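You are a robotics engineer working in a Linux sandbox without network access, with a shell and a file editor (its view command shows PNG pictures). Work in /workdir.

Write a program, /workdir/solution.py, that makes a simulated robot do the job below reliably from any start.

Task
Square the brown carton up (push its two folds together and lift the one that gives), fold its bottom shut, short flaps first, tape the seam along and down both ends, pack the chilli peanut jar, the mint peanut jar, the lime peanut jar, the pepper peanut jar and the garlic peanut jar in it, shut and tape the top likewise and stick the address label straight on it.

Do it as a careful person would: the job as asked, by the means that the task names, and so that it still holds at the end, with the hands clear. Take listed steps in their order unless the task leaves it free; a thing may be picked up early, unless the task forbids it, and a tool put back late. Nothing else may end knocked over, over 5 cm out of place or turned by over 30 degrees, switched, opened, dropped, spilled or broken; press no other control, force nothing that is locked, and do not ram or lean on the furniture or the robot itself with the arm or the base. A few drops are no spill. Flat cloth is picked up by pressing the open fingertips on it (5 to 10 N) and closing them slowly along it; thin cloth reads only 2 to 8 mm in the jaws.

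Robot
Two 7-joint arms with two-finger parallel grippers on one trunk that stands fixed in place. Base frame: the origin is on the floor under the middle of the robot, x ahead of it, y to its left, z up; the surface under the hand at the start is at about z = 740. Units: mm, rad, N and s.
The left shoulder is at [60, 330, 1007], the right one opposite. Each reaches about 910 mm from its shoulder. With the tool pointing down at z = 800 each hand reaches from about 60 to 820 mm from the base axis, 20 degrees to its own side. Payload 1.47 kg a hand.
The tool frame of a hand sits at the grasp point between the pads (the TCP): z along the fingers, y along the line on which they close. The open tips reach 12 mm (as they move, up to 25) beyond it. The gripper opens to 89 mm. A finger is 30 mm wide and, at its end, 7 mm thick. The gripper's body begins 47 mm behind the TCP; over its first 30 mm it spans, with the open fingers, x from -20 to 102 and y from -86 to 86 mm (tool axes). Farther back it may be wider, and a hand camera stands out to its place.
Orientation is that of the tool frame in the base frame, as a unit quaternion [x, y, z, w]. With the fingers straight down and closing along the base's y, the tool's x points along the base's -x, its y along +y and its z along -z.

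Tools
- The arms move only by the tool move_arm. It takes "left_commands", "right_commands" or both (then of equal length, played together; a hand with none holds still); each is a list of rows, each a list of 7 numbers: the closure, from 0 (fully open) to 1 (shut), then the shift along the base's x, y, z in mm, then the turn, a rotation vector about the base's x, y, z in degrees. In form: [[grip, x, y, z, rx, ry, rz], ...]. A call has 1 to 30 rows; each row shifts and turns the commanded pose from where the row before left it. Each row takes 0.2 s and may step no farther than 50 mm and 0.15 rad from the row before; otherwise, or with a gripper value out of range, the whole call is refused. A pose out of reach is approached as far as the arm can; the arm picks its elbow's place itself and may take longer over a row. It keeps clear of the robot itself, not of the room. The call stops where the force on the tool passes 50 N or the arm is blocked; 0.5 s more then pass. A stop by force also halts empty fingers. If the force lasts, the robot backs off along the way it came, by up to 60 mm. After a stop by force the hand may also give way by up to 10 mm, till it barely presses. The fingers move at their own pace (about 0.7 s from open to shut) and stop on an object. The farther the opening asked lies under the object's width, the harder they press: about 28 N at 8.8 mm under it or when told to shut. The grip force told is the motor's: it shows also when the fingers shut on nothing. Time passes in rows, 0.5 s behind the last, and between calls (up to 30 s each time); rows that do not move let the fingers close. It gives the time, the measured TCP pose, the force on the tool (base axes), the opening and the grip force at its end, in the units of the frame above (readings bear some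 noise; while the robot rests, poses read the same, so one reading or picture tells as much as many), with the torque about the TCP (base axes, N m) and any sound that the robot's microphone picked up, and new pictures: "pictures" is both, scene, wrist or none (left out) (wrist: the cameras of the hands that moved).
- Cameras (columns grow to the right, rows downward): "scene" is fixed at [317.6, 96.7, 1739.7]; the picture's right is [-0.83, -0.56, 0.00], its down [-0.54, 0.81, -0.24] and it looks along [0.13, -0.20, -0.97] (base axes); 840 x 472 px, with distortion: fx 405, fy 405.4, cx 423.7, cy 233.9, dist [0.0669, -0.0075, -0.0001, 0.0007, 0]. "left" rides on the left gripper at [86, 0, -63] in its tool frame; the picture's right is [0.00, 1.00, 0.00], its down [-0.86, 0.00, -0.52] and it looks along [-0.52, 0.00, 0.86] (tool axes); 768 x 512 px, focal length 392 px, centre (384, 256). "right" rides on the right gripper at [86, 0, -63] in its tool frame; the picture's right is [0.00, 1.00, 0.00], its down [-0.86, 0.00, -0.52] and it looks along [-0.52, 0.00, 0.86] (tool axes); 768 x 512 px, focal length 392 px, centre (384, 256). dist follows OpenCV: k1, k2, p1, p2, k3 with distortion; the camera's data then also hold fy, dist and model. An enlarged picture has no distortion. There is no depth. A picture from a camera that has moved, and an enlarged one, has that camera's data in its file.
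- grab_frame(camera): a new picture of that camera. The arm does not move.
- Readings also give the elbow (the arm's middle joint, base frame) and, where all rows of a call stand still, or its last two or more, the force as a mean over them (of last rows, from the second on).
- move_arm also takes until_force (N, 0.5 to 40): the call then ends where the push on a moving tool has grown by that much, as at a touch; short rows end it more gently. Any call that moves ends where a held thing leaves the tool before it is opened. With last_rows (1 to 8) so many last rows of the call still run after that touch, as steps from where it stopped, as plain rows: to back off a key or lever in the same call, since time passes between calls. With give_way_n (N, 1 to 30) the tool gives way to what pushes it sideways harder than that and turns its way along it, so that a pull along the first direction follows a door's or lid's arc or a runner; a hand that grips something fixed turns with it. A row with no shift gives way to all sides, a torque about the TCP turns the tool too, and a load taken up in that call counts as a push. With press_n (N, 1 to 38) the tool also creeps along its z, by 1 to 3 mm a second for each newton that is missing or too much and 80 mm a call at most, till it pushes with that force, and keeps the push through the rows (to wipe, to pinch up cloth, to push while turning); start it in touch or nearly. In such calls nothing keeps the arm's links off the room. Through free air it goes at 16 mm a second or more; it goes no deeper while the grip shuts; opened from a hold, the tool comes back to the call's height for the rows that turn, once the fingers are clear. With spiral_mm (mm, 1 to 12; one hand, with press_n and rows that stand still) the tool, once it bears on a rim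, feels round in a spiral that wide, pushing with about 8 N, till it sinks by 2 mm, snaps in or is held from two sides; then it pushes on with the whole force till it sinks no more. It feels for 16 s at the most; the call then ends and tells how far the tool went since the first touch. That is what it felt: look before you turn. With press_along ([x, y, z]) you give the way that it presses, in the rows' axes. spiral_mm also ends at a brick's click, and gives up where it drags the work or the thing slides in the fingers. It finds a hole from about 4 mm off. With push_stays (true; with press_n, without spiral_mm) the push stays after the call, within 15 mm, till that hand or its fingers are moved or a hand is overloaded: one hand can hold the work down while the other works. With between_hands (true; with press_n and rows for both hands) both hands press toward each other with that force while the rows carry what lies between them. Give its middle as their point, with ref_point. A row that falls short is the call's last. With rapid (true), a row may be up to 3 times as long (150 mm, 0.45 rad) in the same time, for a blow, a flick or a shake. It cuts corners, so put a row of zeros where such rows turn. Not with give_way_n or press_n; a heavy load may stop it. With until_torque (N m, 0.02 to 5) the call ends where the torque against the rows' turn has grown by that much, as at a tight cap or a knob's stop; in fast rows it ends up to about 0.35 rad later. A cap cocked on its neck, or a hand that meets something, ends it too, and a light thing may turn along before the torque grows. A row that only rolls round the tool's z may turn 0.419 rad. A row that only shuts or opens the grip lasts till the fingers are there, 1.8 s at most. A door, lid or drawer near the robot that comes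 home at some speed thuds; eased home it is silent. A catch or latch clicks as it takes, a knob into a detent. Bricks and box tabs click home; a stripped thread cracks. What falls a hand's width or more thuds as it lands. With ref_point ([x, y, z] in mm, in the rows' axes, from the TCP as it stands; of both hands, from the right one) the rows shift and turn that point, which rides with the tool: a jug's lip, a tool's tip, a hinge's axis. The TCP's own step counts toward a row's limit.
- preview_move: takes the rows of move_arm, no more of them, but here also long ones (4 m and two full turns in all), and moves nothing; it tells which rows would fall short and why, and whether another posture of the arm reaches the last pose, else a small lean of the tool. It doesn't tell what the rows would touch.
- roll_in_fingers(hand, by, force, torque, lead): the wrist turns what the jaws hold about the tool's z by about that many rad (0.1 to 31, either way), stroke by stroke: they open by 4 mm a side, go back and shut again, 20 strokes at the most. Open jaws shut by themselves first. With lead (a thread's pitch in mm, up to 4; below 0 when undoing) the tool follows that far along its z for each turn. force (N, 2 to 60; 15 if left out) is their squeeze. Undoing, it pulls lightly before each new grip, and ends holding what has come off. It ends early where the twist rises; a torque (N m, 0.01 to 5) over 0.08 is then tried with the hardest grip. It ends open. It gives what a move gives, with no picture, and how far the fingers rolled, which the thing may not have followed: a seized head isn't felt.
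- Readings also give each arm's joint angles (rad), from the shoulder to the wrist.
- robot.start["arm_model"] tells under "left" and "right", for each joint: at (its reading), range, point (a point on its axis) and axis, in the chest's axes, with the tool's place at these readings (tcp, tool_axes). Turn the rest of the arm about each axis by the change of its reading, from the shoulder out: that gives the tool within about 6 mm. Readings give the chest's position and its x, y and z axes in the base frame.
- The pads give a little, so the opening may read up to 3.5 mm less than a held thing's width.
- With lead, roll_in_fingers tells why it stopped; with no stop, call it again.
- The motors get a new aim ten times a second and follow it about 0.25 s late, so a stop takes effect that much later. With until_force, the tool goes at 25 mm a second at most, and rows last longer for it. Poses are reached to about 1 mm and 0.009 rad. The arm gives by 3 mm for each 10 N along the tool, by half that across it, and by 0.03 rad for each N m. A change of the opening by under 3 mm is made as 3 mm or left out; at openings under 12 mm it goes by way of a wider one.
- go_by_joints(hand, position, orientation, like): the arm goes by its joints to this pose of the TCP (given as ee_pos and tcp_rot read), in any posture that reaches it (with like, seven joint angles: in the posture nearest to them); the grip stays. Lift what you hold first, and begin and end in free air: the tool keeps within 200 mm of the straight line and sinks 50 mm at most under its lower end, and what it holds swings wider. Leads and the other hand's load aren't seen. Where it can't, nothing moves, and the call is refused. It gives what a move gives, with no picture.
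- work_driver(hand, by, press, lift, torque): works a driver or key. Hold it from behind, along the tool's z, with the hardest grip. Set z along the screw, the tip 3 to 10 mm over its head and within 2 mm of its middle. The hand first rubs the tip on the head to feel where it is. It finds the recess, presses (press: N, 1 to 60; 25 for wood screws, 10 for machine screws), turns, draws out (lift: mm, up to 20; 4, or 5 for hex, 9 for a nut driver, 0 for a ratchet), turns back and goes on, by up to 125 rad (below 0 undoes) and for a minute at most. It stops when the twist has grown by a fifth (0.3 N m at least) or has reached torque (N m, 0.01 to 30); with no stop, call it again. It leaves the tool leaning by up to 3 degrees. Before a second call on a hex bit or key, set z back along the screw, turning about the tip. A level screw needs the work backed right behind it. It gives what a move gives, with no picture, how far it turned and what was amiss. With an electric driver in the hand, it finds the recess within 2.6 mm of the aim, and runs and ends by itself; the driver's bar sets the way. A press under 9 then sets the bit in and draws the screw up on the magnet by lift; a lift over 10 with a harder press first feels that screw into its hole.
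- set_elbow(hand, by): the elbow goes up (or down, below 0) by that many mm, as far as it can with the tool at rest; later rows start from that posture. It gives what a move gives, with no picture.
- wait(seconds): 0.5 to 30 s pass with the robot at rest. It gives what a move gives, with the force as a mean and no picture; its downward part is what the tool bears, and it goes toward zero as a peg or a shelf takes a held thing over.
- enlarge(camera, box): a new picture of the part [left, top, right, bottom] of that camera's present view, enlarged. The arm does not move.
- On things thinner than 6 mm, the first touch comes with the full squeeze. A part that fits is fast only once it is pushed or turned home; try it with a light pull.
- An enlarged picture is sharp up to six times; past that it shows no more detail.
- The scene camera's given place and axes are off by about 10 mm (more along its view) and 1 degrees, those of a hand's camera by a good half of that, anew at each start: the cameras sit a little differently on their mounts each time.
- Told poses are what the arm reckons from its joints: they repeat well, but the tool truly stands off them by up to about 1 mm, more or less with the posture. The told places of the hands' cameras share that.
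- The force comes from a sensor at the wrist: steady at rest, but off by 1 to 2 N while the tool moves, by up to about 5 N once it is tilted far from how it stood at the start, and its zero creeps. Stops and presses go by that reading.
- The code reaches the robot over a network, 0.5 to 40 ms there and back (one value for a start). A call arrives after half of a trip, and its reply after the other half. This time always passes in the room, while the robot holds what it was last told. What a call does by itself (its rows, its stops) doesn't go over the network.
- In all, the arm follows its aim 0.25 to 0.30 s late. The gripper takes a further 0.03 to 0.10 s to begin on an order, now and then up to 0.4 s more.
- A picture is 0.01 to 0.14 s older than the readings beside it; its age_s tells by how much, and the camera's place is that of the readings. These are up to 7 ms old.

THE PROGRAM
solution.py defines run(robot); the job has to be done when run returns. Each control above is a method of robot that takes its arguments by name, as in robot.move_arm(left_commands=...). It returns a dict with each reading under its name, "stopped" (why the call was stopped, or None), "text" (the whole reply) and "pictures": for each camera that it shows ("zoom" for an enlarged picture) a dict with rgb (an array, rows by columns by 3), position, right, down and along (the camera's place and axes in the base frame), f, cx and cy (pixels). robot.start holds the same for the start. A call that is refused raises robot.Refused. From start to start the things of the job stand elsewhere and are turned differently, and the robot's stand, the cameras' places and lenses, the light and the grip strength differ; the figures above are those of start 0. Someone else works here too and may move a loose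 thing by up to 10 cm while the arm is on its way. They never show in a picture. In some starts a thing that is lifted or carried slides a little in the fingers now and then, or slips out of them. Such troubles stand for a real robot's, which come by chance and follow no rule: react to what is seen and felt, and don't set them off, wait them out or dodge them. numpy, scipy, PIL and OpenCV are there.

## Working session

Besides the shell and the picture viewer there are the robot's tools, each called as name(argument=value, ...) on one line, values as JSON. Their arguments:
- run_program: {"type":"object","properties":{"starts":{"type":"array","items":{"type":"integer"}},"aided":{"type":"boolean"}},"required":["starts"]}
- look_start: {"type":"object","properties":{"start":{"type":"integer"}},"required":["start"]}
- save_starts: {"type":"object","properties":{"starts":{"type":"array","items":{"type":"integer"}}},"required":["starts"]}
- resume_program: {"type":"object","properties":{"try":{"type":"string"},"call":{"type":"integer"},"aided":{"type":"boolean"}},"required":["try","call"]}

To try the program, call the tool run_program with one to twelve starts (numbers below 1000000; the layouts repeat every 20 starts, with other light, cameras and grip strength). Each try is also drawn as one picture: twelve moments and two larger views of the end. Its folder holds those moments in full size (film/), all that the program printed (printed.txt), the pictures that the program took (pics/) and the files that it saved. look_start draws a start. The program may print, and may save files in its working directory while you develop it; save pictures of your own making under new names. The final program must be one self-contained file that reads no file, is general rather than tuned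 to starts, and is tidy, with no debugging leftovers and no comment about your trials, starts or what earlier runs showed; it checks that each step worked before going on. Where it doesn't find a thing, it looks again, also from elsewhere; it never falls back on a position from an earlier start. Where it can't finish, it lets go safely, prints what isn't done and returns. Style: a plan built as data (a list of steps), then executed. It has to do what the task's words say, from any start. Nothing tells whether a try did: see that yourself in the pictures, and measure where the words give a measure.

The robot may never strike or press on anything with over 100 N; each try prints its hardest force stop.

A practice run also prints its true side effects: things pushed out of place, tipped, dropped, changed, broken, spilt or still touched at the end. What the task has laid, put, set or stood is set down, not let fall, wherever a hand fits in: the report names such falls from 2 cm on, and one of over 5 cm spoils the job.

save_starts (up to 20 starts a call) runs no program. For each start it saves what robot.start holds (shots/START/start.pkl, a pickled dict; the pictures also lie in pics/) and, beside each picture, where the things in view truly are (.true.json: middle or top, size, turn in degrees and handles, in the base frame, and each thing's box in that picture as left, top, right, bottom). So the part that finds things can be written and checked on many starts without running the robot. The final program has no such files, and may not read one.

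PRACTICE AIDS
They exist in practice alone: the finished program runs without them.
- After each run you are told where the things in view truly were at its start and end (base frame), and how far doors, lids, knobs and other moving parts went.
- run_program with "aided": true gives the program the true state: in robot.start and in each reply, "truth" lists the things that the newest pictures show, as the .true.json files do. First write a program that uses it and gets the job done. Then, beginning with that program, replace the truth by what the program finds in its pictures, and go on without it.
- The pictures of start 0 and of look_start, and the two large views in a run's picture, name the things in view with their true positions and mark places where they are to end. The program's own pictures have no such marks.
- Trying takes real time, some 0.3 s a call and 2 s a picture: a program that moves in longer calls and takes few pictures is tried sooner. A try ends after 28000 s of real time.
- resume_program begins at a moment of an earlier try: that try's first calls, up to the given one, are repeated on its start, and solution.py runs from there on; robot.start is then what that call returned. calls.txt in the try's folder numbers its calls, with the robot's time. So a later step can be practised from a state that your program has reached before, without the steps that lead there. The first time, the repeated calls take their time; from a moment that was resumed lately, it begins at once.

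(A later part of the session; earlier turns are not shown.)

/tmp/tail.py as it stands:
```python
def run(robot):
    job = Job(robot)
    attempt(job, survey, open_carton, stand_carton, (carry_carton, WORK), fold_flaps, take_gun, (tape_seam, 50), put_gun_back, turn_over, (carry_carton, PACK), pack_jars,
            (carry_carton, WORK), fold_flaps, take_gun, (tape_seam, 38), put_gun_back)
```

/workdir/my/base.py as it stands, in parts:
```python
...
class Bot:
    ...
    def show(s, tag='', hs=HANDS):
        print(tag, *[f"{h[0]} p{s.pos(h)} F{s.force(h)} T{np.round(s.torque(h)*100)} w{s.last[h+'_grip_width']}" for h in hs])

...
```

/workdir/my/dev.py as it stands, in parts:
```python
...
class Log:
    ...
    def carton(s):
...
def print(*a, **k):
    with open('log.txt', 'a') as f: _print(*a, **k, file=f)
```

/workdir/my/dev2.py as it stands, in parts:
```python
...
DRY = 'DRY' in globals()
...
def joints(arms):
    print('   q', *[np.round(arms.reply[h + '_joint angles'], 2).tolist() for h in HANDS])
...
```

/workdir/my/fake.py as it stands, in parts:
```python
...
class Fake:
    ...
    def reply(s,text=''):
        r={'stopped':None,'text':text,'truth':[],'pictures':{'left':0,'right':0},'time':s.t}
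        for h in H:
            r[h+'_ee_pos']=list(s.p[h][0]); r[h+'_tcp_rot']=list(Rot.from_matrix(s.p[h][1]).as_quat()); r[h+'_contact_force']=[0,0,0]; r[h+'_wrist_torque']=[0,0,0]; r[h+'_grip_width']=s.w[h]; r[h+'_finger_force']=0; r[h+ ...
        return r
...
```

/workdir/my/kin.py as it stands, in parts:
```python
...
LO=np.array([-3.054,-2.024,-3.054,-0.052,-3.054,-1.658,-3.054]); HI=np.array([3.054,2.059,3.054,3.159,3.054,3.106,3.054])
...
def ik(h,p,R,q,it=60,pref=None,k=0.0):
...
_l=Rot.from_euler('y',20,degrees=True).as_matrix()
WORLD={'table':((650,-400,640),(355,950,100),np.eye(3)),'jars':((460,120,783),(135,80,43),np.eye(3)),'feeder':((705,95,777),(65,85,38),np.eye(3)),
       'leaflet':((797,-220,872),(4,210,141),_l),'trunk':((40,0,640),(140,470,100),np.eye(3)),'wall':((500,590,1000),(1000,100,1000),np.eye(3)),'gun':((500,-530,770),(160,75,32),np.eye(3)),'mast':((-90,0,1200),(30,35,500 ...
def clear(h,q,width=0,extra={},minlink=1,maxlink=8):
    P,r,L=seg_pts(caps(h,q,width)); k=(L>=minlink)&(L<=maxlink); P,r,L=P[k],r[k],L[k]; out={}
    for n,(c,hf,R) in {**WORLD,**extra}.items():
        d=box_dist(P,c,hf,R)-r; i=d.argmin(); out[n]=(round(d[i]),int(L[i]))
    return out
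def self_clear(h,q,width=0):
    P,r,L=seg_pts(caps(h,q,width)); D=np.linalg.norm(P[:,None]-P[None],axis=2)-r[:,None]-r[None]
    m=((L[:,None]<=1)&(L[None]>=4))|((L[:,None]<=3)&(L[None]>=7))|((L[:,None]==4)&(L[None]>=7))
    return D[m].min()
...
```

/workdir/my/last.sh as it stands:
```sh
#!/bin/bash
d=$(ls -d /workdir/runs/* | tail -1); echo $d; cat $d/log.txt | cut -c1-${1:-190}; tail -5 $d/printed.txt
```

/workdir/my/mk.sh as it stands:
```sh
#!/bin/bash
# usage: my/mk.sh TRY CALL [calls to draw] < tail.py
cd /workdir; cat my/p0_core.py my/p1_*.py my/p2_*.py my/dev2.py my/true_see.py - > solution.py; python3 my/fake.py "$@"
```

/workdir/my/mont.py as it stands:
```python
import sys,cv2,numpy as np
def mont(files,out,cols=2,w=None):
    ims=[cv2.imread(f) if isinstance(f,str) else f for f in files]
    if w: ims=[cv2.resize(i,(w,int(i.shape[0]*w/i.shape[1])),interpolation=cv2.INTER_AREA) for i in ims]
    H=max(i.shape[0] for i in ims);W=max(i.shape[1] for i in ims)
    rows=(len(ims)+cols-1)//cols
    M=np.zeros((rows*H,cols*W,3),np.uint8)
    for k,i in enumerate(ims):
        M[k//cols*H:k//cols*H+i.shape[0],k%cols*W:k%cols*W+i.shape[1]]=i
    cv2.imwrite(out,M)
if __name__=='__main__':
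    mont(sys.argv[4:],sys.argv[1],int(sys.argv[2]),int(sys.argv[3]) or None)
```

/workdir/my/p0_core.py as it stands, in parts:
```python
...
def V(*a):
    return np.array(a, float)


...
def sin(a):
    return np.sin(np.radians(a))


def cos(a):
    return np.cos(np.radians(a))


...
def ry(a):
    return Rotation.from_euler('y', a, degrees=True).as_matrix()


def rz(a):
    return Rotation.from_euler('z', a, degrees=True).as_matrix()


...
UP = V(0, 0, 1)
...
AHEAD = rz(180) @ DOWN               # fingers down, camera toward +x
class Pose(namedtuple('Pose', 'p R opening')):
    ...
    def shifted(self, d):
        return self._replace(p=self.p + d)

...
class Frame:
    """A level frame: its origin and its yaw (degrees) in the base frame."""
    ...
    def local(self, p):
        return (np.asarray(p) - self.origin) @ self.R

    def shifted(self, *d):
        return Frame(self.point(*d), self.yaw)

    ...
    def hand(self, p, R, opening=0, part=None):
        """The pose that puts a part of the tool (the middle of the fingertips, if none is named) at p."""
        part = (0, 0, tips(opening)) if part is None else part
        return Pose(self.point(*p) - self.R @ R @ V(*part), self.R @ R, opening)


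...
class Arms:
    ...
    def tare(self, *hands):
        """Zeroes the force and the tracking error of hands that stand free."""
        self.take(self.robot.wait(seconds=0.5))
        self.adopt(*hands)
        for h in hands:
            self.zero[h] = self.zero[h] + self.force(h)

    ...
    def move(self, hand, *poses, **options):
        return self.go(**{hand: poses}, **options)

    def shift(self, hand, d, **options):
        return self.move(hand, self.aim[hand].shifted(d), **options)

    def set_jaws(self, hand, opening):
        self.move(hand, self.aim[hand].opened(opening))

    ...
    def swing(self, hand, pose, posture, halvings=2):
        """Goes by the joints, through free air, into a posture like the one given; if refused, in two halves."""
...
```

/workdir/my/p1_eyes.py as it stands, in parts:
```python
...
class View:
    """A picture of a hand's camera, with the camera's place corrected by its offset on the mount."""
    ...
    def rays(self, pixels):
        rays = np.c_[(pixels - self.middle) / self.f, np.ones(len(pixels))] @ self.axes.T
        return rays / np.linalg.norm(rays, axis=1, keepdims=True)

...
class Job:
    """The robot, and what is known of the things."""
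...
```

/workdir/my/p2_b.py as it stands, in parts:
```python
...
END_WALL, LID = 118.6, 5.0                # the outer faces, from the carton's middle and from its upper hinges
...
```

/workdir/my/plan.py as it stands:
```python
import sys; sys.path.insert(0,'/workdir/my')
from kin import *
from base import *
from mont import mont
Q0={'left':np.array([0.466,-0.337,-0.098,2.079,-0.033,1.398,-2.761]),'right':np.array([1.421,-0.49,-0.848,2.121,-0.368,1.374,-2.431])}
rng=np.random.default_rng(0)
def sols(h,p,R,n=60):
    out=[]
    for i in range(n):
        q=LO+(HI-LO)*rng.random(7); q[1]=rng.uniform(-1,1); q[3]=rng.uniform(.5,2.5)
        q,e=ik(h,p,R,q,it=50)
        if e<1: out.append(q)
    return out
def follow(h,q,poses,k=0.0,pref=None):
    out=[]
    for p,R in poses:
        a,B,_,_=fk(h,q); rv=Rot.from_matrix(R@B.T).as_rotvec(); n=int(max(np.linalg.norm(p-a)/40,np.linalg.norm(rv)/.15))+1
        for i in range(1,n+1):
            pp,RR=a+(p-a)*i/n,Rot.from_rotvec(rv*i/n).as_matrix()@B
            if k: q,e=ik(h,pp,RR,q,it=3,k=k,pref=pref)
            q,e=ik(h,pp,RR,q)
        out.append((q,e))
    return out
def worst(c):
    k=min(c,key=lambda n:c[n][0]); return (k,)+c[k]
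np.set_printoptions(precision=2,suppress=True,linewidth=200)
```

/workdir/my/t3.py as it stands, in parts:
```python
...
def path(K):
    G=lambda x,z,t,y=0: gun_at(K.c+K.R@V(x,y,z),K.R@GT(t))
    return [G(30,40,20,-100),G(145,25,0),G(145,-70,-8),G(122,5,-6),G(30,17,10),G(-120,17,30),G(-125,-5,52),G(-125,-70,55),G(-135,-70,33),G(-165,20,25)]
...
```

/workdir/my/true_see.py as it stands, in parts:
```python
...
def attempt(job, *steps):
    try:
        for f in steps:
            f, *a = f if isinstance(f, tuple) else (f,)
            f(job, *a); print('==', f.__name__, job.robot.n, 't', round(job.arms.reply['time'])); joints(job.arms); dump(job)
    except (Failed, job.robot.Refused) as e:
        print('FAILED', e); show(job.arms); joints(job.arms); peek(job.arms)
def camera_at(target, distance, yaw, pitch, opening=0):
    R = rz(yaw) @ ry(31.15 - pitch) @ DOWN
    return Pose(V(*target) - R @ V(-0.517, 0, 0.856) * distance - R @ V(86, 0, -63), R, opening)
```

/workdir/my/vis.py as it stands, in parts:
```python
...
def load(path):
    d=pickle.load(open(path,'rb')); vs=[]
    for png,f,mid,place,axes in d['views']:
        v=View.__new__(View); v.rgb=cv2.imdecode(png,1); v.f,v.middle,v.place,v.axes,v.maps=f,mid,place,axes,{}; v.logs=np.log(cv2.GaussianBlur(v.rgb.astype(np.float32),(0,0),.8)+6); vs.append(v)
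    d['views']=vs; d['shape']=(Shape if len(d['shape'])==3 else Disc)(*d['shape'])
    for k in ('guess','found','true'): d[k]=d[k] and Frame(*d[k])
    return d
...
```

View /workdir/my/a.png

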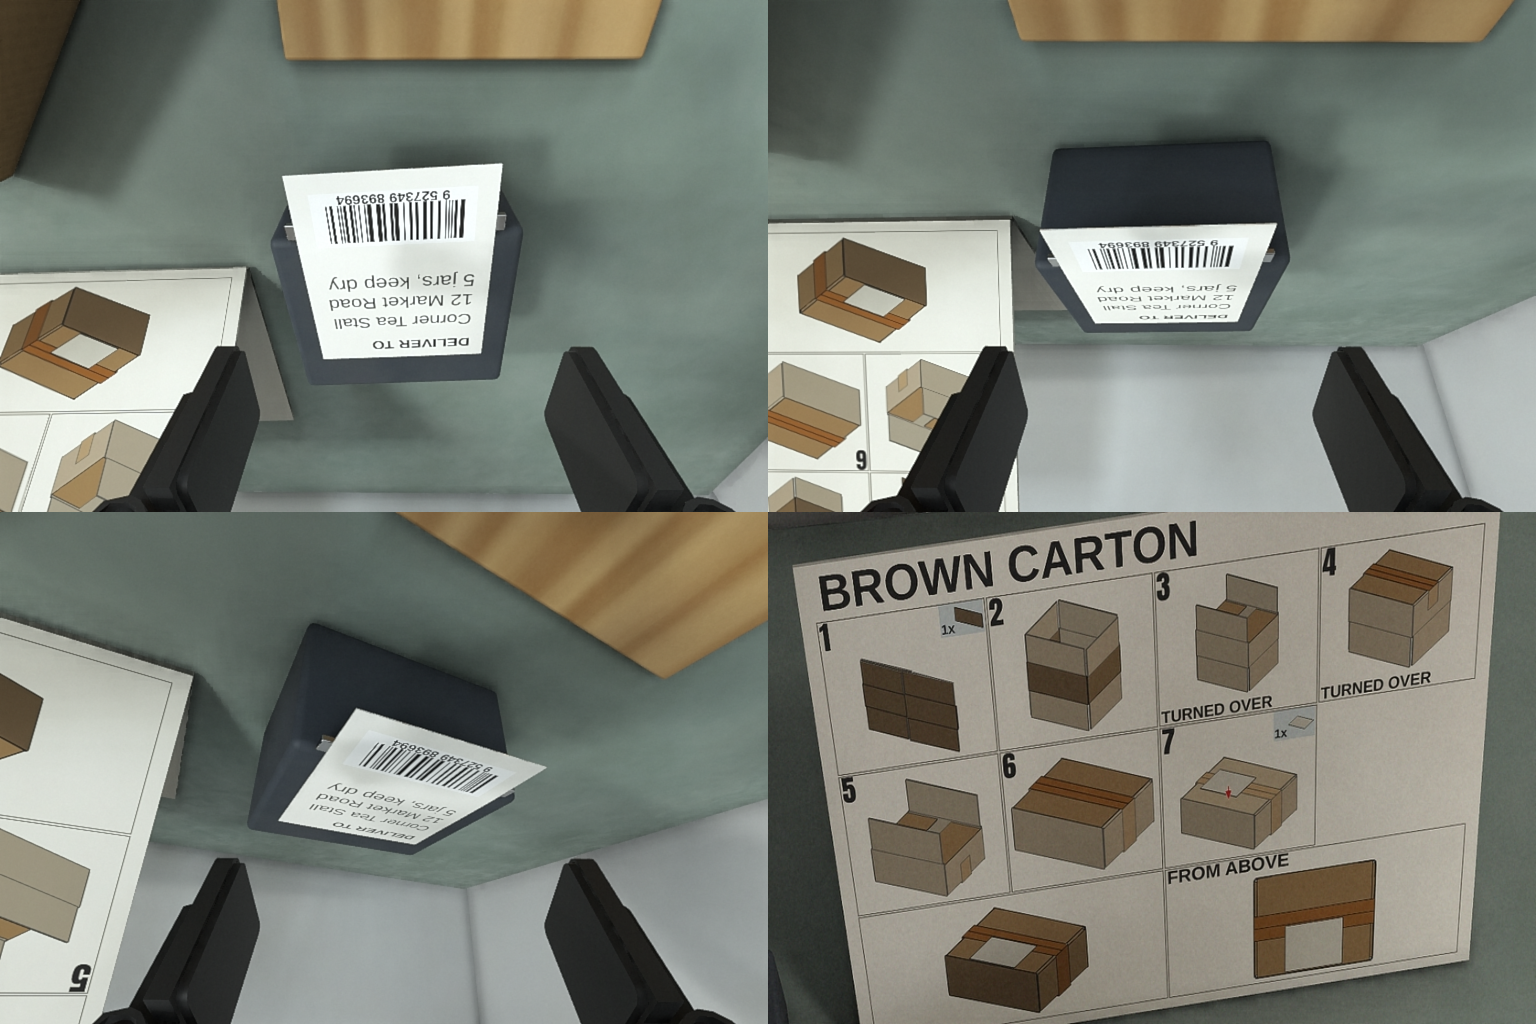

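```bash
cd /workdir; python3 - <<'E'
import json,glob
for s in range(20):
    T={}
    for c in ('scene','left','right'): T.update({t['name']:t for t in json.load(open(f'shots/{s}/pics/000_{c}.true.json'))['things']})
    l=T['address label']; f=T.get('label feeder'); b=T['jar board']
    print(s,l['centre'],l['yaw']+90,l['size'],f and (f['centre'],f['size']),b['centre'][:2],b['yaw']+90, T['brown carton']['centre'][:2],T['brown carton']['yaw']+90)
E
python3 - <<'E'
exec(open('/workdir/my/vis.py').read())
import json
st=eval(open('/workdir/runs/065_start3/job_120.txt').read()); m=np.array(st['mounts']['left'])
vs=[]
for n in (419,421,422):
    j=json.load(open(f'/workdir/runs/066_start3/pics/{n}_left.json')); j['rgb']=cv2.imread(f'/workdir/runs/066_start3/pics/{n}_left.png')[:,:,::-1]
    j={k:np.array(v) if isinstance(v,list) else v for k,v in j.items()}; vs.append(View(j,m))
def tri(*px):
    A=np.zeros((3,3));b=np.zeros(3)
    for v,p in zip(vs,px):
        if p is None: continue
        r=v.rays(np.array([p],float))[0]; P=np.eye(3)-np.outer(r,r); A+=P;b+=P@v.place
    return np.linalg.solve(A,b)
L=Frame((683,87.3,815),3.2)
for n,px in dict(nr=((282.5,176),(1040-768,229),(357,709-512)),nl=((503,163.5),(1277.5-768,223),(546,767-512)),fr=((323,359),(1087-768,323),(279,823-512)),fl=((481,353),(1240-768,321),(413,847-512)),
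    bar_r=((285,226),(1047-768,258),(322,740-512)),bar_r2=((286,239),(1049-768,265),(316,749-512)),top_r=((271,241),(1035-768,263),None),top_fr=((309,385),(1084-768,333),(250,828-512)),foot_r=(None,(1055-768,149),(311,624-512)),foot_l=(None,(1271-768,141),(497,692-512))).items(): print(n,L.local(tri(*px)))
E
```

```text
0 [688.0, 84.0, 815.0] 7.0 [91.0, 114.0, 0.0] None [474.0, 117.0] -3.0 [465.0, -140.0] 1.0
nr [-56.8 -45.5  -1. ]
nl [-56.7  45.8  -1. ]
fr [ 52.8 -46.7   3.3]
fl [58.6 46.4  0.9]
bar_r [-32.5 -49.9  -0.9]
bar_r2 [-26.3 -50.5  -0.2]
top_r [-23.4 -58.8  -3.3]
top_fr [ 81.5 -57.9  -0. ]
foot_r [-21.7 -58.3 -74.6]
foot_l [-22.7  60.  -74.2]Traceback (most recent call last):
  File "<stdin>", line 5, in <module>
KeyError: 'jar board'
```

```bash
cd /workdir; python3 - <<'E'
import json,glob
for s in range(20):
    T={}
    for c in ('scene','left','right'): T.update({t['name']:t for t in json.load(open(f'shots/{s}/pics/000_{c}.true.json'))['things']})
    l=T['address label']; f=T.get('label feeder'); b=T.get('jar board')
    print(s,l['centre'],l['yaw']+90,l['size'],f and (f['centre'],f['size']),b and (b['centre'][:2],b['yaw']+90), T['brown carton']['centre'][:2],T['brown carton']['yaw']+90)
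E
```

```text
0 [688.0, 84.0, 815.0] 7.0 [91.0, 114.0, 0.0] None ([474.0, 117.0], -3.0) [465.0, -140.0] 1.0
1 [690.0, 71.0, 815.0] -1.0 [91.0, 114.0, 0.0] None None [506.0, -117.0] 4.0
2 [697.0, 82.0, 815.0] 6.0 [91.0, 114.0, 0.0] None None [467.0, -127.0] 6.0
3 [683.0, 87.0, 815.0] 3.0 [91.0, 114.0, 0.0] None ([465.0, 120.0], 0.0) [448.0, -147.0] -10.0
4 [681.0, 124.0, 815.0] -1.0 [91.0, 114.0, 0.0] ([707.0, 123.0, 777.0], [120.0, 118.0, 75.0]) ([459.0, 122.0], -6.0) [490.0, -135.0] 11.0
5 [696.0, 90.0, 815.0] -8.0 [91.0, 114.0, 0.0] None ([456.0, 125.0], 1.0) [506.0, -149.0] 5.0
6 [691.0, 98.0, 815.0] 3.0 [91.0, 114.0, 0.0] None ([443.0, 122.0], -2.0) [448.0, -125.0] 11.0
7 [683.0, 86.0, 815.0] 6.0 [91.0, 114.0, 0.0] None ([455.0, 120.0], -7.0) [500.0, -157.0] 1.0
8 [673.0, 81.0, 815.0] -6.0 [91.0, 114.0, 0.0] None None [444.0, -131.0] 6.0
9 [682.0, 132.0, 815.0] -18.0 [91.0, 114.0, 0.0] None ([467.0, 118.0], 2.0) [469.0, -143.0] 3.0
10 [694.0, 107.0, 815.0] -24.0 [91.0, 114.0, 0.0] None None [477.0, -149.0] 25.0
11 [702.0, 68.0, 815.0] 2.0 [91.0, 114.0, 0.0] None ([450.0, 126.0], -7.0) [483.0, -135.0] 13.0
12 [699.0, 108.0, 815.0] 32.0 [91.0, 114.0, 0.0] None None [493.0, -118.0] 0.0
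13 [669.0, 78.0, 815.0] 9.0 [91.0, 114.0, 0.0] None ([471.0, 118.0], 3.0) [463.0, -138.0] -11.0
14 [695.0, 72.0, 815.0] 0.0 [91.0, 114.0, 0.0] None ([435.0, 120.0], 0.0) [452.0, -151.0] 14.0
15 [669.0, 85.0, 815.0] 0.0 [91.0, 114.0, 0.0] None ([465.0, 120.0], 0.0) [475.0, -125.0] 0.0
16 [669.0, 85.0, 815.0] 0.0 [91.0, 114.0, 0.0] None ([465.0, 120.0], 0.0) [475.0, -125.0] 0.0
17 [669.0, 85.0, 815.0] 0.0 [91.0, 114.0, 0.0] None None [475.0, -125.0] 0.0
18 [669.0, 85.0, 815.0] 0.0 [91.0, 114.0, 0.0] None ([465.0, 120.0], 0.0) [475.0, -125.0] 0.0
19 [669.0, 85.0, 815.0] 0.0 [91.0, 114.0, 0.0] None ([465.0, 120.0], 0.0) [475.0, -125.0] 0.0
```

```bash
cd /workdir; cat > /tmp/q.py <<'E'
exec(open('/workdir/my/vis.py').read())
import sys; sys.path.insert(0,'/workdir/my')
from plan import *
import kin
del kin.WORLD['jars']; kin.WORLD['board']=((460,120,745),(135,95,5),np.eye(3)); del kin.WORLD['feeder']
C=Frame((513,-147,838),-42.5); ex={'carton':((513,-147,791),(119,99,52),rz(-42.5))}
FLAT=V((0,0,1),(1,0,0),(0,1,0))
L=Frame((683,87,815),3)
for flip in (0,180):
  R=FLAT@rz(flip)
  P=[L.hand((-80,0,0),rz(-6)@R,20),L.hand((-38,0,0),rz(-6)@R,20),L.hand((-60,0,90),rz(-6)@R,0),C.hand((-38,-47,70),rz(-6)@R,0),C.hand((-38,-47,20),ry(35)@rz(-6)@R,0),C.hand((-38,-47,20),ry(40)@rz(-35)@R,0)]
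  S=sols('left',P[0].p,P[0].R,80); out=[]
  for q in S:
    tr=follow('left',q,[(p.p,p.R) for p in P]); e=max(t[1] for t in tr)
    m=min(np.minimum(t[0]-LO,HI-t[0]).min() for t in tr); c=min((min(v[0] for k,v in clear('left',t[0],0,ex,maxlink=7).items()) for t in tr[:4])); sc=min(self_clear('left',t[0]) for t in tr)
    if e<1: out.append((min(c,sc,m*150),c,round(sc),round(m,2),q,tr[-2][0]))
  out.sort(key=lambda x:-x[0]); print(flip,len(out))
  for o in out[:9]: print(*o[1:])
E
python3 /tmp/q.py
```

```text
0 31
13 83 0.07 [ 1.62  0.99 -0.88  2.25 -2.23  0.93 -1.24] [ 0.57  0.36  0.31  2.03 -2.88  0.2  -1.85]
13 83 0.06 [ 0.77  0.63 -0.08  2.32 -2.47  1.39 -1.65] [ 0.51  0.37  0.37  2.03 -2.85  0.21 -1.9 ]
13 83 0.04 [ 1.53  0.9  -0.79  2.26 -2.26  1.01 -1.31] [ 0.7   0.35  0.18  2.02 -2.96  0.19 -1.73]
4 83 0.02 [-0.28  0.95  0.84  2.38 -2.95  1.71 -2.21] [ 0.67  0.36  0.21  2.02 -2.94  0.2  -1.76]
13 83 0.01 [ 1.67  1.05 -0.93  2.24 -2.21  0.87 -1.2 ] [ 0.29  0.41  0.58  2.05 -2.74  0.24 -2.09]
13 83 0.01 [-0.07  0.8   0.68  2.37 -2.8   1.66 -2.04] [ 0.69  0.36  0.19  2.02 -2.95  0.19 -1.74]
13 83 0.01 [ 0.14  0.71  0.5   2.36 -2.69  1.6  -1.92] [ 0.64  0.36  0.24  2.02 -2.93  0.2  -1.78]
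1 69 0.0 [-1.19 -1.98  2.06  2.32  0.7  -0.53  3.05] [-1.29 -1.09  1.79  2.22 -0.73 -0.97  3.05]
-4 83 0.12 [ 1.92  1.5  -1.18  2.17 -2.16  0.48 -0.87] [ 0.37  0.39  0.5   2.04 -2.78  0.23 -2.02]
180 21
-29 53 0.0 [ 2.    2.04 -1.12  2.35  0.56 -0.49  0.09] [ 1.88  1.42 -1.55  2.17 -0.73 -1.16  0.24]
-29 83 0.01 [-0.17  0.86  0.75  2.38 -2.86  1.69  1.03] [ 0.7   0.35  0.18  2.02 -2.96  0.19  1.41]
-29 83 0.01 [ 0.02  0.76  0.6   2.37 -2.74  1.63  1.16] [ 0.7   0.35  0.18  2.02 -2.96  0.19  1.41]
-29 76 0.3 [-1.4  -1.68  2.2   2.22  0.97 -0.78 -0.61] [-1.34 -0.93  1.91  2.25 -0.69 -0.87 -0.28]
-29 83 0.04 [ 1.22  0.73 -0.5   2.29 -2.35  1.21  1.67] [ 0.65  0.36  0.23  2.02 -2.93  0.2   1.37]
-29 83 0.01 [ 0.55  0.63  0.13  2.34 -2.54  1.47  1.41] [ 0.65  0.36  0.23  2.02 -2.93  0.2   1.37]
-29 83 0.01 [-0.27  0.95  0.83  2.38 -2.94  1.71  0.94] [ 0.71  0.35  0.17  2.02 -2.96  0.19  1.42]
-29 67 0.16 [ 1.88  1.87 -1.03  2.28  0.85 -0.61 -0.32] [ 1.86  1.14 -1.38  2.21 -0.74 -1.   -0.04]
-29 83 0.01 [ 0.01  0.76  0.61  2.37 -2.75  1.63  1.15] [ 0.7   0.35  0.18  2.02 -2.96  0.19  1.42]
```

```bash
cd /workdir; cat > my/p2_d.py <<'E'
# ---------------------------------------------------------------- the label
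# The label's own axes, from its middle: x along it, away from the end that overhangs the feeder.

LABEL_HALF, LABEL_GRIP = 57.0, -39.0      # its half length, and how far the fingertips reach onto it
LEVEL = V((0, 0, 1), (1, 0, 0), (0, 1, 0))    # fingers along x, closing vertically, camera toward +y

E
cat > /tmp/t.py <<E
def watch(job, target, yaw=80, pitch=62, d=240):
    job.arms.move('right', camera_at(target, d, yaw, pitch, 89), rest=1, pictures='wrist')
def snap(job, tag):
    job.robot.grab_frame(camera='right'); show(job.arms, tag, ['left']); t = job.robot.truth['address label']; print('    ', t['centre'], t['size'], t['yaw'], t['tilt'], t['foot_top_z'], job.arms.reply['left_wrist_torque'])
def looks(job):
    arms = job.arms
    L = job.label
    def pinch(x, z, opening, tilt=0):
        return L.hand((x, 0, z), ry(tilt) @ rz(-6) @ LEVEL, opening)
    arms.set_jaws('left', 24)
    arms.swing('left', pinch(-100, 120, 24, 10), (0.77, 0.4, -0.08, 2.32, -2.47, 1.1, -1.65))
    arms.swing('right', camera_at(L.origin+(-20,0,20), 260, 75, 55, 0), (0.8, 0.4, 0.0, 1.6, 0.3, 0.9, 2.2))
    watch(job, L.origin+(-20,0,20), 75, 55, 260)
    arms.move('left', pinch(-85, -1, 24), step=20)
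    arms.tare('left')
    arms.move('left', pinch(LABEL_GRIP, -1, 24), step=8, rest=1); snap(job, 'at')
    arms.set_jaws('left', 0); snap(job, 'shut')
    for x, z in ((0, 8), (0, 20), (0, 35), (0, 50), (0, 70)):
        arms.move('left', pinch(LABEL_GRIP + x, z, 0), step=4, rest=1); snap(job, 'up')
    joints(arms)
def run(robot):
    state = $(cat runs/065_start3/job_120.txt)
    job = Job(robot, state=state)
    if DRY: FAKE.extra = {'carton':((513,-147,791),(119,99,52),rz(-42.5))}; job.robot.truth['address label'] = dict(centre=0,size=0,yaw=0,tilt=0,foot_top_z=0)
    attempt(job, looks)
E
my/mk.sh 065_start3 367 < /tmp/t.py
```

```text
call 2 swing left: sink -13
call 5: left jars -64.0 link 7 row 6
call 7: left jars -64.0 link 7 row 0; left feeder -4.0 link 8 row 5
call 9: left jars -64.0 link 7 row 0; left feeder -5.0 link 8 row 0
call 11: left jars -61.0 link 7 row 0; left feeder -5.0 link 8 row 0
call 13: left jars -51.0 link 7 row 0
call 15: left jars -39.0 link 7 row 0
call 17: left jars -24.0 link 8 row 0
call 19: left jars -10.0 link 8 row 0
dry ok 20 calls 19 s {'left': array([ 0.7,  0.5, -0.1,  2.3, -2.5,  1.2, -1.8]), 'right': array([ 0.4,  0.5, -0. ,  1.6,  0.4,  0.9,  2. ])}
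```

resume_program(try="065_start3", call=367, aided=true)

```text
start 3: the program ran to its end; ended at 709 s after 20 calls; force stops 0; side effects: parcel label is still touched; picture: runs/067_start3/film.png
truly, at the start (base frame, mm): brown carton middle [448.0, -147.0, 742.0], turned -100.0 degrees; chilli peanut jar middle [373.0, 166.0, 788.0], turned -99.0 degrees; brown carton inside top [404.0, -139.0, 838.0], turned -100.0 degrees; mint peanut jar middle [419.0, 74.0, 788.0], turned -90.0 degrees; lime peanut jar middle [465.0, 166.0, 788.0], turned -81.0 degrees; pepper peanut jar middle [511.0, 74.0, 788.0], turned -99.0 degrees; garlic peanut jar middle [557.0, 166.0, 788.0], turned -90.0 degrees; address label middle [683.0, 87.0, 815.0], turned -87.0 degrees; brown carton left bottom flap middle [358.0, -110.0, 749.0], turned to 0.0 degrees (shut 90.0, open 0.0); brown carton left wall middle [452.0, -127.0, 749.0], turned to 2.0 degrees (shut 90.0, open 0.0); brown carton front bottom flap middle [351.0, -129.0, 742.0], turned to 0.0 degrees (shut 90.0, open 0.0); brown carton left top flap middle [545.0, -144.0, 749.0], turned to 0.0 degrees (shut 90.0, open 0.0); brown carton front top flap middle [545.0, -164.0, 742.0], turned to 0.0 degrees (shut 90.0, open 0.0); brown carton back bottom flap middle [317.0, -316.0, 752.0], turned to 0.0 degrees (shut 90.0, open 0.0); jar board middle [465.0, 120.0, 745.0], turned -90.0 degrees; brown carton back wall middle [414.0, -333.0, 752.0], turned to 178.0 degrees (shut 90.0, open 0.0)
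truly, at the end (base frame, mm): brown carton middle [449.0, -221.0, 792.0], turned 137.0 degrees; address label middle [680.0, 86.0, 872.0], turned -86.0 degrees; label feeder middle [709.0, 89.0, 777.0], turned -87.0 degrees; brown carton back top flap middle [542.0, -110.0, 843.0], turned to 90.2 degrees (shut 90.0, open 0.0); brown carton back wall middle [575.0, -75.0, 792.0], turned to 91.9 degrees (shut 90.0, open 0.0); jar board middle [465.0, 120.0, 745.0], turned -90.0 degrees; brown carton right top flap middle [462.0, -100.0, 839.0], turned to 90.0 degrees (shut 90.0, open 0.0); brown carton left top flap middle [561.0, -196.0, 839.0], turned to 90.0 degrees (shut 90.0, open 0.0); brown carton front top flap middle [481.0, -186.0, 843.0], turned to 90.2 degrees (shut 90.0, open 0.0); brown carton right wall middle [426.0, -69.0, 792.0], turned to 88.1 degrees (shut 90.0, open 0.0); brown carton right bottom flap middle [462.0, -100.0, 745.0], turned to 89.8 degrees (shut 90.0, open 0.0); leaflet middle [833.0, -225.0, 873.0], turned -88.0 degrees
truly, parts that move: brown carton left bottom flap turns from 90 (shut) to 0 (open) degrees: 0 at the start, 0 to 0 on the way, 0 at the end; brown carton left wall turns from 90 (shut) to 0 (open) degrees: 2 at the start, 2 to 88.1 on the way, 88.1 at the end; brown carton front bottom flap turns from 90 (shut) to 0 (open) degrees: 0 at the start, 0 to 0 on the way, 0 at the end; brown carton left top flap turns from 90 (shut) to 0 (open) degrees: 0 at the start, 0 to 90 on the way, 90 at the end; brown carton front top flap turns from 90 (shut) to 0 (open) degrees: 0 at the start, 0 to 90.2 on the way, 90.2 at the end; brown carton back bottom flap turns from 90 (shut) to 0 (open) degrees: 0 at the start, 0 to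 0 on the way, 0 at the end; brown carton back wall turns from 90 (shut) to 0 (open) degrees: 178 at the start, 91.9 to 178 on the way, 91.9 at the end; brown carton right top flap turns from 90 (shut) to 0 (open) degrees: 90 at the start, 90 to 90 on the way, 90 at the end
```

```bash
cd /workdir; cat > my/pics.py <<'E'
"""python3 my/pics.py cols width [crop l,t,r,b] [first last] : the last run's pictures on one sheet"""
import cv2,glob,numpy as np,sys
d=sorted(glob.glob('/workdir/runs/*'))[-1]; cols,w=int(sys.argv[1]),int(sys.argv[2]); f=sorted(glob.glob(d+'/pics/*.png'))
if len(sys.argv)>4: f=[f[int(k)] for k in sys.argv[4:]]
print([x.split('/')[-1][:-4] for x in f]); ims=[cv2.resize(cv2.imread(x),(768,512)) for x in f]
if len(sys.argv)>3 and ',' in sys.argv[3]: l,t,r,b=map(int,sys.argv[3].split(',')); ims=[i[t:b,l:r] for i in ims]
ims=[cv2.resize(i,(w,w*i.shape[0]//i.shape[1]),interpolation=cv2.INTER_AREA) for i in ims]
while len(ims)%cols: ims.append(np.zeros_like(ims[0]))
cv2.imwrite('/workdir/my/a.png',np.vstack([np.hstack(ims[i:i+cols]) for i in range(0,len(ims),cols)]))
E
my/last.sh; python3 my/pics.py 3 450 160,60,610,400
```

```text
/workdir/runs/067_start3
[8] at l p[620.   86.3 814.1] F[ 0.3 -0.2  0.3] w23.9
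     [683.0, 87.0, 815.0] [91.0, 114.0, 0.0] -87.0 0 [814.0, 816.0] [-0.01, 0.11, -0.01]
[10] shut l p[620.2  86.4 815.4] F[-0.5  0.2  1.8] w0.5
     [683.0, 87.0, 815.0] [91.0, 114.0, 0.0] -87.0 0 [815.0, 816.0] [0.0, -0.03, 0.0]
[12] up l p[620.7  86.5 823. ] F[ 2.8  0.3 -0.4] w0.5
     [683.0, 87.0, 819.0] [91.0, 114.0, 0.0] -86.0 11 [815.0, 823.0] [-0.06, 0.11, -0.07]
[14] up l p[619.6  85.8 835.1] F[-0.4 -0.1  0.2] w0.5
     [681.0, 87.0, 825.0] [91.0, 114.0, 0.0] -86.0 13 [815.0, 835.0] [-0.01, 0.1, -0.02]
[16] up l p[619.6  85.9 850. ] F[ 0.1 -0.3 -0.1] w0.5
     [680.0, 86.0, 837.0] [91.0, 114.0, 0.0] -86.0 17 [824.0, 850.0] [-0.01, 0.07, -0.01]
[18] up l p[619.5  85.8 865.7] F[-0.1 -0.4  0.2] w0.5
     [680.0, 86.0, 852.0] [91.0, 114.0, 0.0] -86.0 17 [839.0, 866.0] [-0.01, 0.1, 0.01]
[20] up l p[619.8  85.8 885.2] F[ 0.1 -0.   0.1] w0.5
     [680.0, 86.0, 872.0] [91.0, 114.0, 0.0] -86.0 17 [859.0, 885.0] [-0.01, 0.1, -0.05]
   q [0.71, 0.47, -0.11, 2.28, -2.53, 1.22, -1.75] [0.41, 0.45, -0.0, 1.56, 0.41, 0.91, 2.02]
== looks 20 t 709
   q [0.71, 0.47, -0.11, 2.28, -2.53, 1.22, -1.75] [0.41, 0.45, -0.0, 1.56, 0.41, 0.91, 2.02]
['422_right', '426_right', '428_right', '430_right', '432_right', '434_right', '436_right', '438_right']
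```

View /workdir/my/a.png

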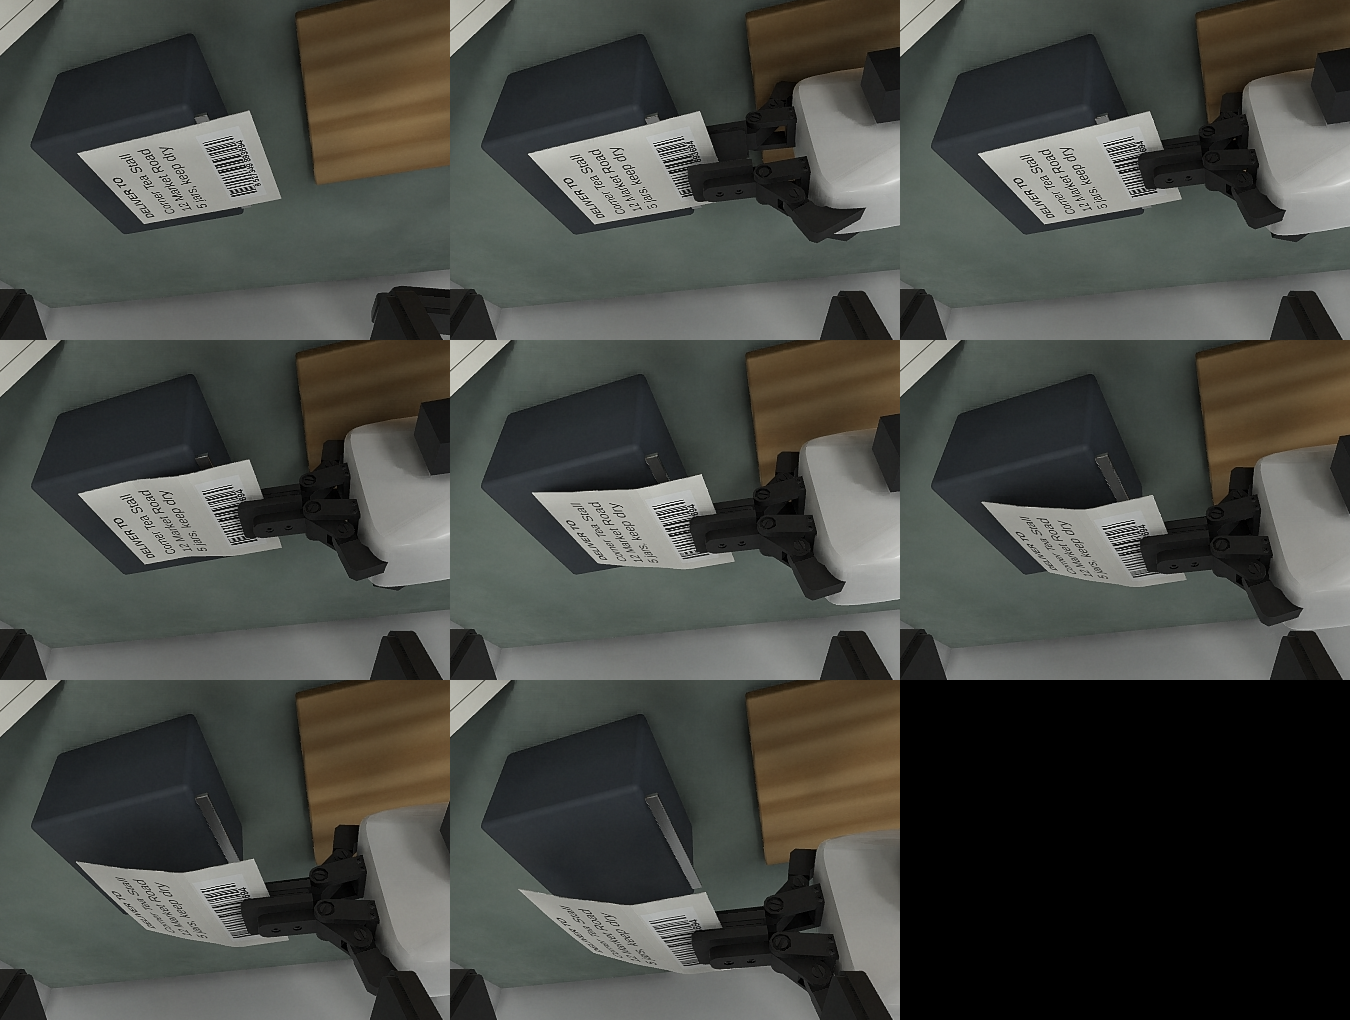

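```bash
cd /workdir; cat > /tmp/t.py <<E
def snap(job, tag, K):
    job.robot.grab_frame(camera='right'); show(job.arms, tag, K=K); t = job.robot.truth['address label']; print('    ', K.local(t['centre']), t['yaw'] - K.yaw + 90, {k: v for k, v in t.items() if k not in ('name','centre','size','yaw','box')})
def looks(job):
    arms = job.arms
    K = job.carton.shifted(0, -47, LID)
    def lay(t, a2, a3, up=0, back=0, opening=0):
        return K.hand((57 - 38 * (cos(a2) + cos(a3)) - (20 + back) * cos(t), 0, up + 38 * (sin(a2) + sin(a3)) + (20 + back) * sin(t)), ry(t) @ rz(-6) @ LEVEL, opening)
    def dab(x, y, z):
        return K.hand((x, y, z), AHEAD)
    arms.set_jaws('right', 0)
    arms.swing('right', camera_at(K.origin + (0, 0, 20), 230, K.yaw + 90, 68, 0), (-0.3, 0.3, 0.0, 2.1, 0.6, 1.0, -1.3)); joints(arms)
    arms.shift('left', 50 * UP)
    arms.move('left', lay(0, 17, 23, 70), step=25, turn=5); joints(arms)
    arms.move('left', lay(15, 31, 36, 12), step=15, rest=1); arms.tare('left'); snap(job, 'over', K); joints(arms)
    for p in ((15, 31, 36), (20, 26, 22), (25, 18, 8), (30, 8, 0)):
        arms.move('left', lay(*p), step=4, turn=2, rest=1); snap(job, str(p), K)
    joints(arms)
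def run(robot):
    state = $(cat runs/067_start3/job_20.txt)
    job = Job(robot, state=state)
    if DRY: FAKE.extra = {'carton':((513,-147,791),(119,99,52),rz(-42.5))}; job.robot.truth['address label'] = dict(centre=(0,0,0),size=0,yaw=0,tilt=0,foot_top_z=0)
    attempt(job, looks)
E
sed -i "s/'jars':((460,120,783),(135,80,43),np.eye(3))/'board':((460,120,745),(135,95,5),np.eye(3))/" my/kin.py; my/mk.sh 067_start3 386 < /tmp/t.py; grep ' q ' /tmp/dry/log.txt
```

```text
call 4: left limit 0.03 j5 row 11; left jump -0.73 row 11
call 5: left limit 0.0 j5 row 1; left jump -1.2 row 1
call 8: left limit 0.02 j5 row 4
call 10: left limit 0.03 j5 row 0
call 12: left limit 0.06 j5 row 0
call 14: left carton 0.0 link 8 row 2
dry ok 15 calls 14 s {'left': array([ 0.4,  0.4,  0.5,  2.1, -2.9,  0.4, -1.9]), 'right': array([ 0. , -0.7,  0. ,  2.8,  0.8,  0.7,  1.8])}
   q [0.71, 0.47, -0.11, 2.28, -2.53, 1.22, -1.75] [0.0, -0.66, 0.01, 2.84, 0.81, 0.66, 1.75]
   q [1.59, 0.33, -0.67, 2.38, -3.02, 1.05, -1.43] [0.0, -0.66, 0.01, 2.84, 0.81, 0.66, 1.75]
   q [0.39, 0.31, 0.52, 2.24, -3.03, 0.69, -1.77] [0.0, -0.66, 0.01, 2.84, 0.81, 0.66, 1.75]
   q [0.41, 0.37, 0.48, 2.1, -2.91, 0.36, -1.87] [0.0, -0.66, 0.01, 2.84, 0.81, 0.66, 1.75]
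   q [0.41, 0.37, 0.48, 2.1, -2.91, 0.36, -1.87] [0.0, -0.66, 0.01, 2.84, 0.81, 0.66, 1.75]
```

```bash
cd /workdir; cat > /tmp/q.py <<'E'
exec(open('/workdir/my/vis.py').read())
import sys; sys.path.insert(0,'/workdir/my')
from plan import *
import kin
del kin.WORLD['feeder']
K=Frame((513,-147,838),-42.5).shifted(0,-47,5); ex={'carton':((513,-147,791),(119,99,52),rz(-42.5))}
for L,sk in ((Frame((683,87,815),3),-6),(Frame((699,108,815),32),-28),(Frame((694,107,815),-24),0),(Frame((669,72,815),9),-14)):
 for t in (20,30):
  R=rz(sk)@LEVEL
  def lay(t,a2,a3,up=0): return K.hand((57-38*(cos(a2)+cos(a3))-20*cos(t),0,up+38*(sin(a2)+sin(a3))+20*sin(t)),ry(t)@R)
  P=[L.hand((-80,0,4),ry(t)@R,36),L.hand((-38,0,4),ry(t)@R,36),L.hand((-38,0,110),ry(t)@R,0),lay(20,36,40,50),lay(20,36,40),lay(30,8,0)]
  for j3 in (0,0.4,0.8):
    q,e=ik('left',P[0].p,P[0].R,[0.6-j3,0.6,j3,2.0,0.9,-0.5,1.3],it=200)
    tr=follow('left',q,[(p.p,p.R) for p in P]); e=max(t[1] for t in tr)
    m=min(np.minimum(t[0]-LO,HI-t[0]).min() for t in tr); c=min((worst(clear('left',t[0],0,ex,maxlink=7)) for t in tr[:4]),key=lambda x:x[1]); sc=min(self_clear('left',t[0]) for t in tr)
    print(L.yaw,t,round(e),c,round(sc),round(m,2),q,tr[2][0],tr[-1][0])
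E
python3 /tmp/q.py
```

```text
3 20 0 ('carton', 28, 7) 84 0.44 [ 0.58  0.81  0.16  2.24  0.68 -1.22  1.45] [ 0.56  0.53  0.14  2.22  0.78 -0.96  1.26] [ 0.62  0.54  0.35  2.36  0.2  -0.8   1.37]
3 20 0 ('carton', 28, 7) 80 0.34 [ 0.35  0.87  0.41  2.21  0.65 -1.32  1.28] [ 0.3   0.57  0.45  2.19  0.79 -1.05  1.11] [ 0.4   0.61  0.63  2.34  0.31 -0.83  1.15]
3 20 0 ('board', 26, 4) 76 0.25 [ 0.17  0.95  0.62  2.19  0.6  -1.4   1.13] [ 0.09  0.66  0.7   2.17  0.77 -1.15  0.97] [ 0.23  0.71  0.85  2.32  0.41 -0.88  0.94]
3 30 0 ('carton', 39, 7) 84 0.68 [ 0.6   0.66  0.14  2.28  0.76 -0.95  1.39] [ 0.65  0.42  0.06  2.17  1.   -0.67  1.08] [ 0.65  0.53  0.32  2.36  0.19 -0.8   1.39]
3 30 0 ('carton', 39, 7) 84 0.61 [ 0.35  0.71  0.41  2.25  0.78 -1.05  1.23] [ 0.36  0.45  0.39  2.14  1.03 -0.77  0.95] [ 0.42  0.6   0.6   2.34  0.3  -0.83  1.17]
3 30 0 ('carton', 39, 7) 83 0.51 [ 0.15  0.8   0.65  2.22  0.77 -1.15  1.08] [ 0.11  0.53  0.69  2.11  1.03 -0.88  0.83] [ 0.24  0.7   0.84  2.32  0.4  -0.87  0.96]
32 20 0 ('carton', 13, 7) 85 0.47 [ 0.66  0.91  0.14  2.01  0.86 -1.19  1.49] [ 0.61  0.63  0.11  2.06  0.92 -1.    1.32] [ 0.25  0.67  0.36  2.21 -0.83 -0.75  1.91]
32 20 0 ('carton', 13, 7) 81 0.34 [ 0.44  0.97  0.4   1.98  0.79 -1.32  1.33] [ 0.35  0.68  0.42  2.03  0.88 -1.12  1.18] [-0.01  0.75  0.68  2.26 -0.69 -0.63  1.63]
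32 20 0 ('carton', 13, 7) 76 0.24 [ 0.27  1.05  0.6   1.95  0.71 -1.42  1.19] [ 0.16  0.77  0.67  2.    0.84 -1.22  1.05] [-0.18  0.86  0.91  2.3  -0.48 -0.55  1.31]
32 30 0 ('carton', 27, 7) 85 0.66 [ 0.62  0.79  0.16  2.07  0.9  -1.    1.5 ] [ 0.61  0.52  0.11  2.05  1.04 -0.78  1.26] [ 0.2   0.68  0.42  2.22 -0.81 -0.73  1.87]
32 30 0 ('carton', 27, 7) 84 0.54 [ 0.39  0.85  0.44  2.04  0.87 -1.12  1.34] [ 0.33  0.57  0.44  2.02  1.04 -0.9   1.13] [-0.05  0.77  0.73  2.27 -0.66 -0.61  1.57]
32 30 0 ('carton', 27, 7) 82 0.43 [ 0.22  0.93  0.65  2.01  0.82 -1.23  1.21] [ 0.12  0.66  0.71  2.    1.01 -1.02  1.01] [-0.2   0.88  0.95  2.31 -0.43 -0.54  1.24]
-24 20 0 ('board', 50, 7) 84 0.45 [ 0.06  0.77  0.2   2.4  -0.16 -1.21  1.42] [ 0.03  0.46  0.25  2.38 -0.14 -0.89  1.5 ] [ 0.65  0.57  0.44  2.3   0.5  -0.85  1.16]
-24 20 0 ('wall', 20, 3) 83 0.47 [-0.17  0.83  0.45  2.4  -0.13 -1.19  1.22] [-0.22  0.51  0.55  2.38 -0.05 -0.88  1.31] [ 0.46  0.65  0.68  2.28  0.56 -0.91  0.99]
-24 20 0 ('wall', -17, 3) 83 0.49 [-0.37  0.92  0.68  2.41 -0.1  -1.17  1.01] [-0.43  0.61  0.83  2.38  0.05 -0.88  1.09] [ 0.31  0.75  0.87  2.26  0.6  -0.97  0.82]
-24 30 0 ('wall', 52, 3) 85 0.64 [ 0.05  0.61  0.23  2.44 -0.12 -0.92  1.44] [ 0.    0.33  0.29  2.36 -0.14 -0.58  1.54] [ 0.67  0.57  0.42  2.31  0.49 -0.84  1.18]
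-24 30 0 ('wall', 23, 3) 84 0.59 [-0.2   0.66  0.51  2.44 -0.02 -0.91  1.22] [-0.25  0.38  0.6   2.37  0.03 -0.58  1.31] [ 0.47  0.64  0.66  2.28  0.56 -0.9   1.  ]
-24 30 0 ('wall', -10, 3) 83 0.54 [-0.39  0.76  0.75  2.44  0.09 -0.92  0.99] [-0.45  0.45  0.87  2.36  0.23 -0.59  1.06] [ 0.33  0.74  0.85  2.26  0.6  -0.97  0.83]
9 20 0 ('carton', 17, 7) 84 0.41 [ 0.59  0.82  0.2   2.24  0.68 -1.25  1.48] [ 0.56  0.52  0.18  2.24  0.76 -0.99  1.31] [ 0.46  0.56  0.38  2.36 -0.16 -0.77  1.53]
9 20 0 ('carton', 17, 7) 79 0.31 [ 0.36  0.89  0.45  2.21  0.64 -1.35  1.31] [ 0.29  0.58  0.49  2.21  0.76 -1.08  1.16] [ 0.23  0.63  0.66  2.36 -0.02 -0.76  1.29]
9 20 0 ('carton', 17, 7) 75 0.22 [ 0.19  0.98  0.65  2.19  0.59 -1.43  1.15] [ 0.08  0.67  0.74  2.19  0.75 -1.18  1.02] [ 0.07  0.73  0.88  2.36  0.13 -0.77  1.05]
9 30 0 ('carton', 29, 7) 85 0.67 [ 0.59  0.67  0.2   2.29  0.74 -0.99  1.46] [ 0.61  0.41  0.13  2.21  0.93 -0.71  1.19] [ 0.45  0.56  0.38  2.36 -0.16 -0.77  1.53]
9 30 0 ('carton', 29, 7) 84 0.57 [ 0.34  0.73  0.47  2.26  0.75 -1.09  1.29] [ 0.32  0.45  0.47  2.18  0.97 -0.8   1.05] [ 0.23  0.63  0.67  2.36 -0.01 -0.76  1.29]
9 30 0 ('carton', 29, 7) 83 0.46 [ 0.15  0.83  0.69  2.23  0.74 -1.19  1.14] [ 0.08  0.54  0.75  2.16  0.98 -0.91  0.92] [ 0.06  0.73  0.89  2.36  0.13 -0.77  1.04]
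```

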